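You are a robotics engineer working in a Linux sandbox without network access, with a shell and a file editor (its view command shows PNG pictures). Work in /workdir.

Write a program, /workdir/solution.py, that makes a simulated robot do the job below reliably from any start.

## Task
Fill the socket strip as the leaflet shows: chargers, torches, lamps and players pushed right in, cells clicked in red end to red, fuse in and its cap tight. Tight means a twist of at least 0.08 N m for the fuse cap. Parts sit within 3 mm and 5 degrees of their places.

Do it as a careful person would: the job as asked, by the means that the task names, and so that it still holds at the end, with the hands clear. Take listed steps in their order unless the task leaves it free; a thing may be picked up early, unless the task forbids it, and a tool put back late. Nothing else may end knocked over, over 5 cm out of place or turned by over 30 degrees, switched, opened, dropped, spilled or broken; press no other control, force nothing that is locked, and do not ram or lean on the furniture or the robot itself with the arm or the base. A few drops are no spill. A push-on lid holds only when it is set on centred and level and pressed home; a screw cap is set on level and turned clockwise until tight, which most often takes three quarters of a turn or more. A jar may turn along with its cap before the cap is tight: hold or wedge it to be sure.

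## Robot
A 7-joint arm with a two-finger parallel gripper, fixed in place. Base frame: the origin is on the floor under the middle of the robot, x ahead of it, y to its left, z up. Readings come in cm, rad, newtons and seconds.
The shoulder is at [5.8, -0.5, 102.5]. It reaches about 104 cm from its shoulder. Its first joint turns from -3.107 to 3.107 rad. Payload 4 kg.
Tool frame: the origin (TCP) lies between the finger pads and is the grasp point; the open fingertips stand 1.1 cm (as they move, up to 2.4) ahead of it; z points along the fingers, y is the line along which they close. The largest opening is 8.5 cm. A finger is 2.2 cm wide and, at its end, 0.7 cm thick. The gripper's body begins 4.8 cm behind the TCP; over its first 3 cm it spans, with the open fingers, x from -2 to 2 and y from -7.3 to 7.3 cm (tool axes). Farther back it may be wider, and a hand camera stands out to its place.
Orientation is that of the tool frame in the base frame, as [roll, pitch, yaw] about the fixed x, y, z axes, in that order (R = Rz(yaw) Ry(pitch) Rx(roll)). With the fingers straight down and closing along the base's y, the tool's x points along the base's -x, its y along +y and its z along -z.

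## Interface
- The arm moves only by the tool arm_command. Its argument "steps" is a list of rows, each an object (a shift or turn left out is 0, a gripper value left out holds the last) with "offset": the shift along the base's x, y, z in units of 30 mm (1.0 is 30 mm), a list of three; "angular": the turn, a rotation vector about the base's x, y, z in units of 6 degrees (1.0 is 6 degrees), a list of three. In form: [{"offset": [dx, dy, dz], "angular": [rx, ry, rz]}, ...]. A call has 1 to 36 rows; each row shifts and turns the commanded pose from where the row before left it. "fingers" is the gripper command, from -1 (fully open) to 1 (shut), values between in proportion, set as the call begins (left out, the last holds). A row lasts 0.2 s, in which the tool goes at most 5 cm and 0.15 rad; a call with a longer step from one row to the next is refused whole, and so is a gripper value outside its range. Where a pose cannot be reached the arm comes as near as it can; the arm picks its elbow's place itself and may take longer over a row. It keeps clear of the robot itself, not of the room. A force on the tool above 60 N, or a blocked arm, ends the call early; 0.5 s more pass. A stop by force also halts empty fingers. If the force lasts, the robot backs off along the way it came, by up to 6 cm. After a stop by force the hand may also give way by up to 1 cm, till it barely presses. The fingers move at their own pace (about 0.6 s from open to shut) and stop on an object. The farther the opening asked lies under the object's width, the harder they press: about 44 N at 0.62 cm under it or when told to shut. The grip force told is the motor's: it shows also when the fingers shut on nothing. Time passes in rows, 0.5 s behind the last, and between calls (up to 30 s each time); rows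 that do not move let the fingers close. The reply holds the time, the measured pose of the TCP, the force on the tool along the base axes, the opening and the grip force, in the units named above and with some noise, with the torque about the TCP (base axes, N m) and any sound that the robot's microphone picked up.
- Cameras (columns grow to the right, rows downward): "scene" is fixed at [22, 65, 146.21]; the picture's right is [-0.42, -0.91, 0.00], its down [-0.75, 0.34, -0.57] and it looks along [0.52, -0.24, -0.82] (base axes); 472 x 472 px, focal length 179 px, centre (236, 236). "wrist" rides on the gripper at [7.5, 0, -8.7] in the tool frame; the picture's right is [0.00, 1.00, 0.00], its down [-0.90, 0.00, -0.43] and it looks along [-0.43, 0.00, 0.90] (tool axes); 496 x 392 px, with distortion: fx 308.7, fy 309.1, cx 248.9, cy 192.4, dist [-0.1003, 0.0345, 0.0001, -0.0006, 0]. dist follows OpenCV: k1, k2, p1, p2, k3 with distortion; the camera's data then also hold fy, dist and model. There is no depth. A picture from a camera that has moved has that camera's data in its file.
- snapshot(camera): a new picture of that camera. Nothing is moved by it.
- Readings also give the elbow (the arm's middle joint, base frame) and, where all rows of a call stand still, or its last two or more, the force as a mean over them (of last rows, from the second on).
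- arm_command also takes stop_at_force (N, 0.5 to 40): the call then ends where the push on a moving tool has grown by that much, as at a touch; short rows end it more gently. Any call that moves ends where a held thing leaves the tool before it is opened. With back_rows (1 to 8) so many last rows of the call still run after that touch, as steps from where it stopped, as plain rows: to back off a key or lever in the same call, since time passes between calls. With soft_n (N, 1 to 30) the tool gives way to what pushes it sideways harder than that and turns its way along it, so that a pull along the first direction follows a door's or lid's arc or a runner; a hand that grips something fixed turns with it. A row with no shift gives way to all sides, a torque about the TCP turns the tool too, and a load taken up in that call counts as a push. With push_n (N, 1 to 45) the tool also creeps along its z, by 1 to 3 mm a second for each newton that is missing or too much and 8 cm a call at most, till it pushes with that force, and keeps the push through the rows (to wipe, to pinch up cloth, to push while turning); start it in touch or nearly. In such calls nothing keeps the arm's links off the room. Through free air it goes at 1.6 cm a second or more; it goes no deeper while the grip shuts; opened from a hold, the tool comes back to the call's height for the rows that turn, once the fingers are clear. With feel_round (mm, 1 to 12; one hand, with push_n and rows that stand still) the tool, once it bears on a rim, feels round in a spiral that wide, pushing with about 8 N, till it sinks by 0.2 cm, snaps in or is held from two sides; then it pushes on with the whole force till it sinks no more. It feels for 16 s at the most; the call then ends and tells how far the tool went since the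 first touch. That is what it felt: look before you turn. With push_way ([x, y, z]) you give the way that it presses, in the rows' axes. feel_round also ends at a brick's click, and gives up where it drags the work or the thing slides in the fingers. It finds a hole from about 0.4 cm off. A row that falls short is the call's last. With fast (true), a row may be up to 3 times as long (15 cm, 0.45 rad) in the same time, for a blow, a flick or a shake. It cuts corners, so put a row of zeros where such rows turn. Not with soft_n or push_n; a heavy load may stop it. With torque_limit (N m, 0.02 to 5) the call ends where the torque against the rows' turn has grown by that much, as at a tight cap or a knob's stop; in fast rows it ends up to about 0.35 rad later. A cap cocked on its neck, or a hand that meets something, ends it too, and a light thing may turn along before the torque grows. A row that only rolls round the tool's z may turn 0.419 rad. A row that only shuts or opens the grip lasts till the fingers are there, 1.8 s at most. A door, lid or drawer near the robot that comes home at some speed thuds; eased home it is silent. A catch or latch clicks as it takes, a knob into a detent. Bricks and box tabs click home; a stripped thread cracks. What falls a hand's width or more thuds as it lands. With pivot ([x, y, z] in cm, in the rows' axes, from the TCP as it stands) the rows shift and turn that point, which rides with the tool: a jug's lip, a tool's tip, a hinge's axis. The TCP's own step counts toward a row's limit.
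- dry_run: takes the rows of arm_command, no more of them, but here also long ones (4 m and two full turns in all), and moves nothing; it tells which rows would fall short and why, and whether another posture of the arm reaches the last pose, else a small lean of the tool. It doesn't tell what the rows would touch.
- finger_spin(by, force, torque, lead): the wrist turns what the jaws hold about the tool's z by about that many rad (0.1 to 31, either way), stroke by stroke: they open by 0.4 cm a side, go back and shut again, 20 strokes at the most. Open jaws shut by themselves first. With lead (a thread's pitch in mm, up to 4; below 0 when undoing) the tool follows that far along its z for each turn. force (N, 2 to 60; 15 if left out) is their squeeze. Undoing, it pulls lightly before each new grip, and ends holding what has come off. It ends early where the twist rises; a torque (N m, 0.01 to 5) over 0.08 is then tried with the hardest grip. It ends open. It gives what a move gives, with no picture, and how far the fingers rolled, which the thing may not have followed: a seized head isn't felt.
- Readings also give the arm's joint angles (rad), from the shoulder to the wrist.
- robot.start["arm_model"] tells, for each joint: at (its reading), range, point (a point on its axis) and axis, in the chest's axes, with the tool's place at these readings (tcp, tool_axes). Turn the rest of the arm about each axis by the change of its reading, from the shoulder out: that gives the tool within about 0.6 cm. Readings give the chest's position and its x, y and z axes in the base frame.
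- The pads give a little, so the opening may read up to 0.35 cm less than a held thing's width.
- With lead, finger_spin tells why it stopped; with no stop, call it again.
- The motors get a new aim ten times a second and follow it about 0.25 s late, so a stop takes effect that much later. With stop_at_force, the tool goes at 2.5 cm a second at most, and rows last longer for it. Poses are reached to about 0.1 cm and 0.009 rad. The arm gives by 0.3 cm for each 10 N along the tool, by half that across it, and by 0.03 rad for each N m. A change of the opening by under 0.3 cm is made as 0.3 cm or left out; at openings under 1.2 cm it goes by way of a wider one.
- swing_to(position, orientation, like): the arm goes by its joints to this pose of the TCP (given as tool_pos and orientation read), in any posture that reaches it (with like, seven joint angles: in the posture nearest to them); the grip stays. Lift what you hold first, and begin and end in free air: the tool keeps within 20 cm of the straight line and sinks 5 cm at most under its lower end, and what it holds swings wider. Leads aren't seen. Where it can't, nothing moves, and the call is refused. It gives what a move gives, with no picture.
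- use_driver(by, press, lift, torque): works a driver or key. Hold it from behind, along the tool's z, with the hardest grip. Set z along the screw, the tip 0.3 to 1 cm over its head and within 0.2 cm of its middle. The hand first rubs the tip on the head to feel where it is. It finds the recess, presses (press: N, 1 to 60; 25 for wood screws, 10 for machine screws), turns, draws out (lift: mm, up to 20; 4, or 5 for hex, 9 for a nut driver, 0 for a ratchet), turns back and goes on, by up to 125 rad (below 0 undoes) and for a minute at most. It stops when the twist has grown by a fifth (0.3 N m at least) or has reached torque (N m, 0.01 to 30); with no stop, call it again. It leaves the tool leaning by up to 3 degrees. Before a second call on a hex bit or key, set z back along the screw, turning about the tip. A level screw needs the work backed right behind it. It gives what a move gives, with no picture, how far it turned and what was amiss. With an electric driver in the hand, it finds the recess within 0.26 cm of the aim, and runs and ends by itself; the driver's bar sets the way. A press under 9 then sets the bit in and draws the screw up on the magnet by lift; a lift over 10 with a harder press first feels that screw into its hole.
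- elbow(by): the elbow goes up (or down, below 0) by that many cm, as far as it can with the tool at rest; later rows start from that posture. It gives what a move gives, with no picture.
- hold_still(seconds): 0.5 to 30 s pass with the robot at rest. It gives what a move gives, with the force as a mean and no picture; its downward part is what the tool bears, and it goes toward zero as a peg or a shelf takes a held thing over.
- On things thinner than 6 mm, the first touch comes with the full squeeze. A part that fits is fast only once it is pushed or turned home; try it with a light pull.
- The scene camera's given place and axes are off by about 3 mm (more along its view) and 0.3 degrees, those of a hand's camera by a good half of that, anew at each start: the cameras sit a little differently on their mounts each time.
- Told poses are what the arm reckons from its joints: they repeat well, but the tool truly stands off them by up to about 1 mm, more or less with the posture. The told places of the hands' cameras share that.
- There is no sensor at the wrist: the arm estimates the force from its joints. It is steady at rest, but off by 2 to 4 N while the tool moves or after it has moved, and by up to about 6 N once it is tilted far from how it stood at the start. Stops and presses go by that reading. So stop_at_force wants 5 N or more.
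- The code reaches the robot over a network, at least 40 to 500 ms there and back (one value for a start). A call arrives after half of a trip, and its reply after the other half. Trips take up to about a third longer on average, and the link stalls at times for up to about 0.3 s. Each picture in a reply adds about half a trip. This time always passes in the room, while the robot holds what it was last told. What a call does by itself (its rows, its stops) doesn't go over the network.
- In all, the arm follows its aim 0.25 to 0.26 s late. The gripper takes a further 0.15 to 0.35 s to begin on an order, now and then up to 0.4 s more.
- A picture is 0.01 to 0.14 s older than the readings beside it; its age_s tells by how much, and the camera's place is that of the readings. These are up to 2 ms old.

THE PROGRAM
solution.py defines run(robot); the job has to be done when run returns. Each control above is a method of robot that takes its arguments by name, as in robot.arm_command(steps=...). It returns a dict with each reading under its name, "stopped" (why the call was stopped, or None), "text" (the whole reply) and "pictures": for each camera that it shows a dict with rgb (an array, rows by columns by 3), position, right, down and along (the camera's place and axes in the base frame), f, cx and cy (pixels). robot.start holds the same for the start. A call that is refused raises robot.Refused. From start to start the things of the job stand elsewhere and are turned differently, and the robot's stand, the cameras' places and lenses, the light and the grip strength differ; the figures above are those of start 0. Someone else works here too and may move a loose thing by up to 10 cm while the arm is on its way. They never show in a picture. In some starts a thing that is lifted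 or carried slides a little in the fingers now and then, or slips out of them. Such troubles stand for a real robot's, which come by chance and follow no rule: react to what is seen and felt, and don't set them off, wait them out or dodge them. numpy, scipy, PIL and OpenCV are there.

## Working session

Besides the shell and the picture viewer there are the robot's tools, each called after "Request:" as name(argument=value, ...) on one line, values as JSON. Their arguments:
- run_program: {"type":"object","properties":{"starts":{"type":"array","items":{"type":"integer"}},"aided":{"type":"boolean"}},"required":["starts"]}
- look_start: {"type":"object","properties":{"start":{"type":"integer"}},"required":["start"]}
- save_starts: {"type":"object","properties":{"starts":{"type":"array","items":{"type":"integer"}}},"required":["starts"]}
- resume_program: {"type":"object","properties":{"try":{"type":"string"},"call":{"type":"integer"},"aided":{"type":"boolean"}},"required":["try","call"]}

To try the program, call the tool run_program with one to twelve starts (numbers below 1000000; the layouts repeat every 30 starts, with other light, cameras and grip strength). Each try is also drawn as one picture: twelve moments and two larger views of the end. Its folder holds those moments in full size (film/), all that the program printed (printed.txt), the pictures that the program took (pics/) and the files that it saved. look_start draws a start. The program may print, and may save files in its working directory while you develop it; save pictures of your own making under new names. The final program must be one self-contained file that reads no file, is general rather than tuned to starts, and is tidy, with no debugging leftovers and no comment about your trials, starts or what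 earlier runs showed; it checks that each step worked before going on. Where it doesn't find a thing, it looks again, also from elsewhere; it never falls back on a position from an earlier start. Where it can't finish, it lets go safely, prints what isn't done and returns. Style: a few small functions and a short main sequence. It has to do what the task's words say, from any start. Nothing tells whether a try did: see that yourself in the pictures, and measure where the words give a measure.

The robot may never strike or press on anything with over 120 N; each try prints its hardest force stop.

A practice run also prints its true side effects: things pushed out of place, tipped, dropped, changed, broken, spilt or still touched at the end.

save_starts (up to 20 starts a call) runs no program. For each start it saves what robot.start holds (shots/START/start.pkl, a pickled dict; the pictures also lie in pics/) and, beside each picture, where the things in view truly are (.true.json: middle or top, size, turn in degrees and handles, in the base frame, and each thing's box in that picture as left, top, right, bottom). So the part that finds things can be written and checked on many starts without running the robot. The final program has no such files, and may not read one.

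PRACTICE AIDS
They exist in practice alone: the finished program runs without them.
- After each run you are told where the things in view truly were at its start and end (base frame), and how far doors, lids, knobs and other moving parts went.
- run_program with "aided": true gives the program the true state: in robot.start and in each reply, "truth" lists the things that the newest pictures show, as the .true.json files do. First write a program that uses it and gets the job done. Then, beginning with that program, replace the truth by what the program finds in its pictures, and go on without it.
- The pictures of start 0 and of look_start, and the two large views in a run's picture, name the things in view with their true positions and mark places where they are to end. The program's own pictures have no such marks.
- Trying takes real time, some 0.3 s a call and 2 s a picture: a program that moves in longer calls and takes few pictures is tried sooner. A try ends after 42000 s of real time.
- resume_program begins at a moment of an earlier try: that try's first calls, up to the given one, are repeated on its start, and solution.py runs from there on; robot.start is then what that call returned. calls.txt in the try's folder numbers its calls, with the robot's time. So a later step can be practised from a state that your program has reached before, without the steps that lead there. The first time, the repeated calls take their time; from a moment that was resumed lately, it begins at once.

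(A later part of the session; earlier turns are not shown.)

```bash
cd /workdir && ls && wc -l src/*
```

```text
dev
kin.py
pics
runs
shots
solution.py
src
start0
tab.py
  192 src/a_geometry.py
  111 src/b_things.py
   70 src/bb_kinds.py
  298 src/c_vision.py
   67 src/cb_bench.py
  122 src/d_arm.py
  152 src/e_plan.py
  257 src/f_work.py
 1269 total
```

```bash
cd /workdir && cat src/a_geometry.py src/b_things.py src/bb_kinds.py
```

```text
"""Fill a socket strip as its leaflet shows. Lengths are in cm; poses are 4x4 matrices."""
from contextlib import suppress
from functools import cached_property, lru_cache
from itertools import product

import cv2
import numpy as np
from scipy.spatial import ConvexHull
from scipy.spatial.transform import Rotation

# ---------------------------------------------------------------- geometry

X, Y, Z = np.eye(3)
DEG = np.pi / 180


def unit(v):
    return v / np.maximum(np.linalg.norm(v, axis=-1, keepdims=True), 1e-9)


def turn(vector):
    return Rotation.from_rotvec(vector).as_matrix()


def turn_vector(rotation):
    return Rotation.from_matrix(rotation).as_rotvec()


def pose(position=(0, 0, 0), rotation=np.eye(3)):
    """One pose, or a stack of poses."""
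    position, rotation = np.asarray(position, float), np.asarray(rotation)
    out = np.zeros(np.broadcast_shapes(position.shape[:-1], rotation.shape[:-2]) + (4, 4))
    out[..., :3, :3], out[..., :3, 3], out[..., 3, 3] = rotation, position, 1
    return out


def spun(axis, degrees):
    return pose(rotation=turn(np.multiply.outer(np.asarray(degrees) * DEG, axis)))


def inverse(p):
    return np.linalg.inv(p)


def apply(p, points):
    """The points moved by a pose, or by each pose of a stack."""
    points = np.asarray(points)
    return points @ np.swapaxes(p[..., :3, :3], -1, -2) + (p[..., :3, 3] if points.ndim == 1 else p[..., None, :3, 3])


def nudged(poses, centre, change):
    """The poses shifted by change[:3] and turned by change[3:] about their own point 'centre'."""
    rotation = turn(change[..., 3:].reshape(-1, 3)).reshape(change.shape[:-1] + (3, 3)) @ poses[..., :3, :3]
    return pose(poses[..., :3, 3] + (poses[..., :3, :3] - rotation) @ centre + change[..., :3], rotation)


def swing_angle(a, b):
    """The angle in degrees between the orientations of poses."""
    return np.degrees(np.arccos(np.clip(((a[..., :3, :3] * b[..., :3, :3]).sum((-1, -2)) - 1) / 2, -1, 1)))


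def raised(p, height):
    return pose(Z * height) @ p


def angle(a, b):
    return np.degrees(np.arccos(np.clip(unit(a) @ unit(b), -1, 1)))


def sphere(count):
    z = 1 - (2 * np.arange(count) + 1) / count
    around = np.arange(count) * np.pi * (3 - 5 ** 0.5)
    return np.column_stack([np.sqrt(1 - z * z) * np.cos(around), np.sqrt(1 - z * z) * np.sin(around), z])


def spread(weights, count):
    """Indices drawn evenly in proportion to the weights, and where in its share each draw fell."""
    ends = np.cumsum(weights)
    marks = (np.arange(count) + 0.5) / count * ends[-1]
    index = np.searchsorted(ends, marks)
    return index, (ends[index] - marks) / weights[index]


def box(x, y, size_x, size_y, z0, z1, rounding=0.0):
    signs = np.array(list(product((-1, 1), repeat=3)))
    half = np.array([size_x, size_y, z1 - z0]) / 2 - rounding
    steps = np.arange(4 if rounding else 1) * 30 * DEG
    octant = np.array([[np.cos(a) * np.cos(b), np.sin(a) * np.cos(b), np.sin(b)] for a in steps for b in steps])
    return (signs[:, None] * (half + rounding * octant)).reshape(-1, 3) + [x, y, (z0 + z1) / 2]


def rod(*rings, x=0.0, y=0.0):
    """A body of revolution through rings of (radius, height)."""
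    around = np.arange(20) * 18 * DEG
    return np.array([[x + r * np.cos(a), y + r * np.sin(a), z] for r, z in rings for a in around])


def mark(x, y, size_x, size_y, z):
    return box(x, y, size_x, size_y, z - 0.05, z + 0.005)


class Shape:
    """A thing made of convex solids, each given as (colour, corner points)."""

    def __init__(self, *solids):
        self.solids = solids
        self.hulls = [ConvexHull(points) for _, points in solids]
        planes = [np.unique(hull.equations.round(4), axis=0) for hull in self.hulls]
        self.planes = np.vstack(planes).astype(np.float32)
        self.first = np.cumsum([0] + [len(p) for p in planes[:-1]])
        self.corners = np.vstack([hull.points[hull.vertices] for hull in self.hulls])
        self.middle = (self.corners.min(0) + self.corners.max(0)) / 2
        self.radius = np.linalg.norm(self.corners - self.middle, axis=1).max()

    def distance(self, points):
        """How far the points lie outside the shape at least; negative inside."""
        heights = self.planes[:, :3] @ np.float32(points).T + self.planes[:, 3:]
        return np.maximum.reduceat(heights, self.first).min(0)

    def hides(self, points, eye):
        """Whether the shape stands between each point and the eye."""
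        start = self.planes[:, :3] @ np.float32(points).T + self.planes[:, 3:]
        end = self.planes[:, :3] @ np.float32(eye)[:, None] + self.planes[:, 3:]
        crossing = start / (start - end + np.float32(1e-9))
        enter = np.maximum.reduceat(np.where(start > 0, np.where(end > 0, 1, crossing), 0), self.first)
        leave = np.minimum.reduceat(np.where(end > 0, np.where(start > 0, 0, crossing), 1), self.first)
        return (enter < leave).any(0)

    @lru_cache(maxsize=None)
    def surface(self, spacing):
        """Points all over the outside, about this far apart."""
        rows = []
        for hull in self.hulls:
            for a, b, c in hull.points[hull.simplices]:
                count = int(1.4 * max(np.linalg.norm(side) for side in (b - a, c - a, c - b)) / spacing) + 1
                i, j = np.triu_indices(count + 1)
                rows.append(a + (np.outer(i, b - a) + np.outer(count - j, c - a)) / count)
        points = np.vstack([self.corners, *rows])
        points = points[np.unique(np.round(points / spacing), axis=0, return_index=True)[1]]
        return points[self.distance(points) > -0.02]

    @cached_property
    def edges(self):
        """Points along all edges: place, direction, the normals on both sides, the solid's number."""
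        rows = []
        for number, hull in enumerate(self.hulls):
            face, corner = np.nonzero(hull.neighbors > np.arange(len(hull.neighbors))[:, None])
            a, b = (hull.points[hull.simplices[face, (corner + k) % 3]] for k in (1, 2))
            left, right = hull.equations[face, :3], hull.equations[hull.neighbors[face, corner], :3]
            length = np.linalg.norm(b - a, axis=1) * ((left * right).sum(1) < 0.999)
            i, share = spread(length, int(length.sum() / np.clip(hull.area / 200, 0.15, 0.6)))
            rows.append((a[i] + (b - a)[i] * share[:, None], unit(b - a)[i], left[i], right[i], np.full(len(i), number)))
        columns = [np.concatenate(c) for c in zip(*rows)]
        outside = self.distance(columns[0] + 0.02 * unit(columns[2] + columns[3])) > 0
        return [c[outside] for c in columns]

    @cached_property
    def skin(self):
        """Points on the outer faces, denser on small solids: place, normal, the solid's number."""
        rng, rows = np.random.default_rng(0), []
        for number, hull in enumerate(self.hulls):
            corners = hull.points[hull.simplices]
            area = np.linalg.norm(np.cross(corners[:, 1] - corners[:, 0], corners[:, 2] - corners[:, 0]), axis=1)
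            i, _ = spread(area, int(20 * hull.area ** 0.6) + 10)
            shares = rng.dirichlet([1.5] * 3, len(i))
            rows.append(((corners[i] * shares[..., None]).sum(1), hull.equations[i, :3], np.full(len(i), number)))
        columns = [np.concatenate(c) for c in zip(*rows)]
        outside = self.distance(columns[0] + 0.002 * columns[1]) > 0
        return [c[outside] for c in columns]

    def outline(self, eye):
        """The edge points seen from the eye: place, direction, outward side, the solid's number."""
        points, along, left, right, number = self.edges
        sight = unit(eye - points)
        front_left, front_right = (sight * left).sum(1) > 0, (sight * right).sum(1) > 0
        sharp = (left * right).sum(1) < 0.5
        i = np.flatnonzero((front_left != front_right) | (front_left & sharp))
        bulge = unit(left[i] + right[i])
        seen = ~self.hides(points[i] + 0.02 * bulge, eye)
        i, bulge = i[seen], bulge[seen]
        side = unit(np.cross(along[i], sight[i]))
        side *= np.where((side * bulge).sum(1) < 0, -1, 1)[:, None]
        return points[i], along[i], side, number[i]

    def faces(self, eye):
        """The skin points seen from the eye: place, how squarely it is seen, the solid's number."""
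        points, normals, number = self.skin
        facing = (unit(eye - points) * normals).sum(1)
        i = np.flatnonzero(facing > 0.05)
        i = i[~self.hides(points[i] + 0.002 * normals[i], eye)]
        return points[i], facing[i], number[i]


# ---------------------------------------------------------------- the things of the job
# Bench frame: x along the strip from its fuse end, y away from the robot, z up from the table top.

STRIP_Y, STRIP_TOP = 9.5, 4.0
SOCKET_X = -13.43 + 8.2 * np.arange(5)
HOLDER_X, NECK_TOP = -22.33, 4.57
RAIL_TOP, TRAY_TOP, RACK_TOP, SHELF_Y = 3.0, 0.75, 1.6, -8.5
SLOT_X = -28.61 + 5.0 * np.arange(6)
CUP_X, CRADLES = 24.36, ((9.35, -6.25), (9.4, -10.75), (17.85, -6.35), (17.85, -10.6))
TABLE_HEIGHT, TABLE_FRONT, WALL_X, LEAFLET_Y, NEIGHBOURS_X = 73.0, -16.5, -43.0, 16.5, 39.5
CHARGER_TOP, BAY_FLOOR, PLUG = 3.6, 2.75, 1.2
CHARGER_ORDER = ("black", "teal", "white", "purple", "grey")
PORTS = {"black": ("red", "green"), "white": ("blue", "yellow"), "grey": ("pink", "orange")}
PORT_X, BAY_Y = (-1.4, 1.4), (-1.5, 1.5)
PINS = ((1.18, 0.0, 0.8, 0.4, 2.3), (-1.04, 1.11, 0.4, 0.64, 1.8), (-1.04, -1.11, 0.4, 0.64, 1.8))


def pins():
    return [("brass", box(x, y, sx, sy, -length, 0)) for x, y, sx, sy, length in PINS]


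def usb_charger(colour):
    marks = [("hole", mark(x, 0, 0.56, 1.35, CHARGER_TOP)) for x in PORT_X]
    marks += [(c, mark(x, -1.56, 1.42, 0.74, CHARGER_TOP)) for x, c in zip(PORT_X, PORTS[colour])]
    return Shape((colour, box(0, 0, 5.2, 4.8, 0, CHARGER_TOP, 0.4)), *marks, *pins())


def cell_charger(colour):
    solids = [(colour, box(0, 0, 6.8, 5.2, 0, BAY_FLOOR, 0.25)), ("steel", mark(2.0, 0, 1.05, 0.22, BAY_FLOOR)),
              ("steel", mark(-2.0, 0, 0.85, 0.22, BAY_FLOOR))]
    for y in BAY_Y:
        solids += [(colour, box(x, y, 0.49, 1.55, BAY_FLOOR - 0.2, 3.98)) for x in (-2.81, 2.81)]
        solids += [(colour, box(x, y + side, 0.6, 0.28, BAY_FLOOR - 0.2, 3.53)) for x in (-1.9, 1.9) for side in (-0.9, 0.9)]
        solids += [("red", mark(2.81, y, 0.5, 1.56, 4.0))]
    return Shape(*solids, *pins())


def gadget(*solids):
    return Shape(*solids, ("steel", box(0, 0, 0.45, 1.2, -PLUG, 0)))


def torch(colour):
    return gadget((colour, box(0, 0, 1.15, 2.0, 0, 4.25, 0.2)), (colour, rod((0.72, 4.2), (1.03, 4.85), (1.05, 5.7))),
                  ("steel", rod((0.88, 5.65), (0.88, 5.705))))


def lamp(colour):
    return gadget((colour, box(0, 0, 1.2, 2.0, 0, 3.2, 0.2)), ("white", box(0, 0, 1.0, 1.8, 2.8, 6.9, 0.37)))


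def player(colour):
    wheel = apply(pose([0, 0, 1.39]) @ spun(Y, 90), rod((0.7, -0.615), (0.7, 0.615)))
    return gadget((colour, box(0, 0, 1.2, 2.5, 0, 5.3, 0.35)), ("hole", box(0, 0, 1.22, 1.6, 2.87, 4.7)), ("steel", wheel))


def strip():
    solids = [("white", box(1.96, STRIP_Y, 43.78, 6.4, -0.5, STRIP_TOP, 0.5)),
              ("white", box(-22.5, STRIP_Y, 5.15, 6.4, -0.5, 3.1, 0.5))]
    for colour, rings in (("black", ((1.2, 3.1), (1.2, 3.95))), ("brass", ((0.72, 3.9), (0.72, NECK_TOP))),
                          ("hole", ((0.345, 4.5), (0.345, NECK_TOP + 0.005)))):
        solids.append((colour, rod(*rings, x=HOLDER_X, y=STRIP_Y)))
    for x0, colour in zip(SOCKET_X, CHARGER_ORDER):
        solids += [("hole", mark(x0 + x, STRIP_Y + y, sx + 0.11, sy + 0.11, STRIP_TOP)) for x, y, sx, sy, _ in PINS]
        solids.append((colour, mark(x0, STRIP_Y - 2.25, 2.55, 0.83, STRIP_TOP)))
    return Shape(*solids)


def stands():
    solids = [box(0, 0, 52, 6, 0, 0.5), box(0, 2, 52, 0.66, 0.5, RAIL_TOP), box(0, -2, 52, 0.66, 0.5, RAIL_TOP),
              box(-15.95, SHELF_Y, 30.3, 4, 0, RACK_TOP), box(17.75, SHELF_Y, 24.6, 8, 0, TRAY_TOP),
              rod((0.9, TRAY_TOP), (0.9, 1.67), x=CUP_X, y=SHELF_Y)]
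    solids += [box(x + end, y + side, 0.6, 0.4, TRAY_TOP, 1.6)
               for (x, y), end, side in product(CRADLES, (-1.85, 1.85), (-0.85, 0.85))]
    return Shape(*[("wood", points) for points in solids])


STRIP, STANDS = strip(), stands()
STRIP_MARKS = Shape(*[solid for solid in STRIP.solids if solid[0] != "white"])
FUSE = Shape(("brown", rod((0.3, 0.5), (0.3, 2.0))), ("steel", rod((0.31, 0), (0.31, 0.5))),
             ("steel", rod((0.31, 2.0), (0.31, 2.5))))
CAP = Shape(("black", rod((1.32, 0), (1.3, 1.9), (1.12, 2.17))), ("hole", rod((0.8, -0.005), (0.8, 0.05))))
CELL = Shape(("white", rod((0.72, -2.42), (0.72, 1.2))), ("red", rod((0.72, 1.2), (0.72, 2.44))))
SHAPES = {"black": usb_charger("black"), "white": usb_charger("white"), "grey": usb_charger("grey"),
          "teal": cell_charger("teal"), "purple": cell_charger("purple"), "red": torch("red"), "yellow": torch("yellow"),
          "green": lamp("green"), "orange": lamp("orange"), "blue": player("blue"), "pink": player("pink")}


def finger_reach(width):
    """How far the fingertips stand ahead of the TCP."""
    return np.sqrt(32.5 - (width / 2 - 0.52) ** 2) - 3.25


@lru_cache(maxsize=None)
def fingers(width):
    tip, inner, solids = finger_reach(width), width / 2, []
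    for side in (-1, 1):
        def link(half, *outline):
            return "black", np.array([[x, side * y, z] for x in (-half, half) for y, z in outline])
        solids += [link(1.1, (inner, tip), (inner + 0.68, tip), (inner, tip - 3.8), (inner + 0.68, tip - 3.8)),
                   link(0.8, (inner + 0.6, tip - 0.4), (inner + 1.2, tip - 1.0), (inner + 1.6, tip - 3.8), (inner + 0.6, tip - 3.8)),
                   link(1.8, (inner + 0.2, tip - 4.1), (inner + 1.6, tip - 3.8), (inner + 3.1, tip - 4.7),
                        (max(inner + 3.3, 5.4), -5.2), (max(inner + 2, 6.4), -7.5), (5.0, -9.5), (0.5, -9.5))]
    return Shape(*solids)


PALM = Shape(("black", box(0, 0, 4.2, 8.8, -9.0, -4.8)))
WRIST = Shape(*PALM.solids, ("black", rod((3.8, -8.2), (3.9, -14.0))),
              ("white", rod((4.7, -14.0), (4.9, -36.0))), ("black", box(1.9, 0, 15.8, 3.8, -13.5, -7.9)),
              ("white", box(4.2, 0, 8.4, 9.4, -19.0, -13.5)))
CAMERA = pose([7.5, 0, -8.7]) @ spun(Y, -25.53) @ spun(Z, 90)


SAME, FLIPPED, ROUND = spun(Z, [0]), spun(Z, [0, 180]), spun(Z, np.arange(0, 360, 15))
UPRIGHT, OVERTURNED, ON_X, ON_Y = np.eye(4), spun(X, 180), spun(Y, 90), spun(X, 90)
ACROSS_X, ACROSS_Y, LENGTHWISE = spun(Z, 90), np.eye(4), spun(X, 90)


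class Kind:
    """A sort of part.

    twins: the turns that leave it alike. rests: the ways that it may be found. lying: the ways that it may be put
    on the table. seats: where the stands hold it. pinches: (closing direction, height on the part, how far the
    fingertips reach past that, how far the pads may be off to the side, cost). lean: how far the hand may lean
    when it puts the part in. push: the force that clicks it in, if any.
    """

    def __init__(self, shape, colour, twins, rests, lying, seats, pinches, lean, push=0):
        self.shape, self.colour, self.twins, self.pinches, self.lean, self.push = shape, colour, twins, pinches, lean, push
        self.rests, self.lying = (np.array([raised(p, -apply(p, shape.corners)[:, 2].min()) for p in ways])
                                  for ways in (rests, lying))
        self.seats = np.reshape(seats, (-1, 4, 4))
        body = next(points for own, points in shape.solids if own == colour)
        self.anchor, self.size = (body.min(0) + body.max(0)) / 2, np.median(np.ptp(body, axis=0))

    @cached_property
    def grasps(self):
        """The tool's poses in the part's frame, the part's width between the pads, and the costs."""
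        points, rows = self.shape.surface(0.3), []
        turns = (spun(Y, np.arange(0, 360, 10))[:, None] @ FLIPPED).reshape(-1, 4, 4)
        for (closing, height, bite, slide, cost), deep, aside in product(self.pinches, (1, 0.55, 0.2), (0, -1, 1)):
            for tips in raised(closing, height) @ turns @ pose([aside * slide, 0, deep * bite]):
                x, y, z = apply(inverse(tips), points).T
                firm, width = (round(2 * abs(y[(abs(x) < 1.1 + rim) & (z < rim)]).max(initial=0), 1) for rim in (-0.15, 0.15))
                if width < min(firm + 0.12, 7.7) and z[abs(x) < 2.6].min() > -4.2 - finger_reach(width):
                    rows.append((tips @ pose(-Z * finger_reach(width)), width, cost + 3 * (1 - deep) + 0.7 * abs(aside)))
        return [np.array(column) for column in zip(*rows)]

    def levelled(self, at):
        """The same pose; a round part is turned about its axis so that its y lies level."""
        if self.twins is not ROUND:
            return at
        axis = at[:3, 2]
        side = unit(np.cross(Z if abs(axis[2]) < 0.98 else -X, axis))
        return pose(at[:3, 3], np.column_stack([np.cross(side, axis), side, axis]))


def charger_kind(colour):
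    sides, middle = [ON_X, ON_Y, inverse(ON_X), inverse(ON_Y)], 1.8 if colour in PORTS else 1.5
    rails = [pose([x, 0, RAIL_TOP]) @ spun(Z, yaw) @ pose([-0.17, 0, 0])
             for x in np.arange(-20, 21, 5) for yaw in (0, 90, 180, 270)]
    pinches = [(ACROSS_Y, middle, 1.0, 1.0, 0), (ACROSS_X, middle, 1.0, 1.0, 0.5)]
    return Kind(SHAPES[colour], colour, SAME, [UPRIGHT] * 3 + [OVERTURNED] + sides, sides, rails, pinches, 25, 44)


def gadget_kind(colour):
    shape = SHAPES[colour]
    top, slots = shape.corners[:, 2].max(), [pose([x, SHELF_Y, 1.9]) for x in SLOT_X]
    pinches = [(ACROSS_Y, 3.0, 1.0, 0.65, 0), (ACROSS_Y, top - 1.0, 1.0, 0.65, 1.5), (ACROSS_X, 3.0, 1.0, 0.65, 1.5),
               (ACROSS_X, top - 0.8, 1.0, 0.65, 3), (LENGTHWISE, (top - PLUG) / 2, 0.8, 0.4, 4)]
    return Kind(shape, colour, FLIPPED, [UPRIGHT, ON_X, ON_X, ON_Y], [ON_X], slots, pinches, 52, 32)


KINDS = {colour: charger_kind(colour) for colour in CHARGER_ORDER}
KINDS |= {colour: gadget_kind(colour) for pair in PORTS.values() for colour in pair}
KINDS["cell"] = Kind(CELL, "red", ROUND, [ON_X], [ON_X],
                     [pose([x, y, 1.87]) @ way for x, y in CRADLES for way in (ON_X, inverse(ON_X))],
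                     [(ACROSS_Y, 0, 0.36, 0.3, 0), (LENGTHWISE, 0, 0.5, 0.3, 6)], 25, 32)
KINDS["cap"] = Kind(CAP, "black", ROUND, [UPRIGHT, ON_X], [UPRIGHT, ON_X], [], [(ACROSS_Y, 1.3, 0.7, 0.5, 0)], 25)
KINDS["fuse"] = Kind(FUSE, "steel", ROUND, [UPRIGHT, ON_X], [ON_X], [pose([CUP_X, SHELF_Y, 0.8])],
                     [(ACROSS_Y, 2.0, 0.45, 0.75, 0)], 52)
```

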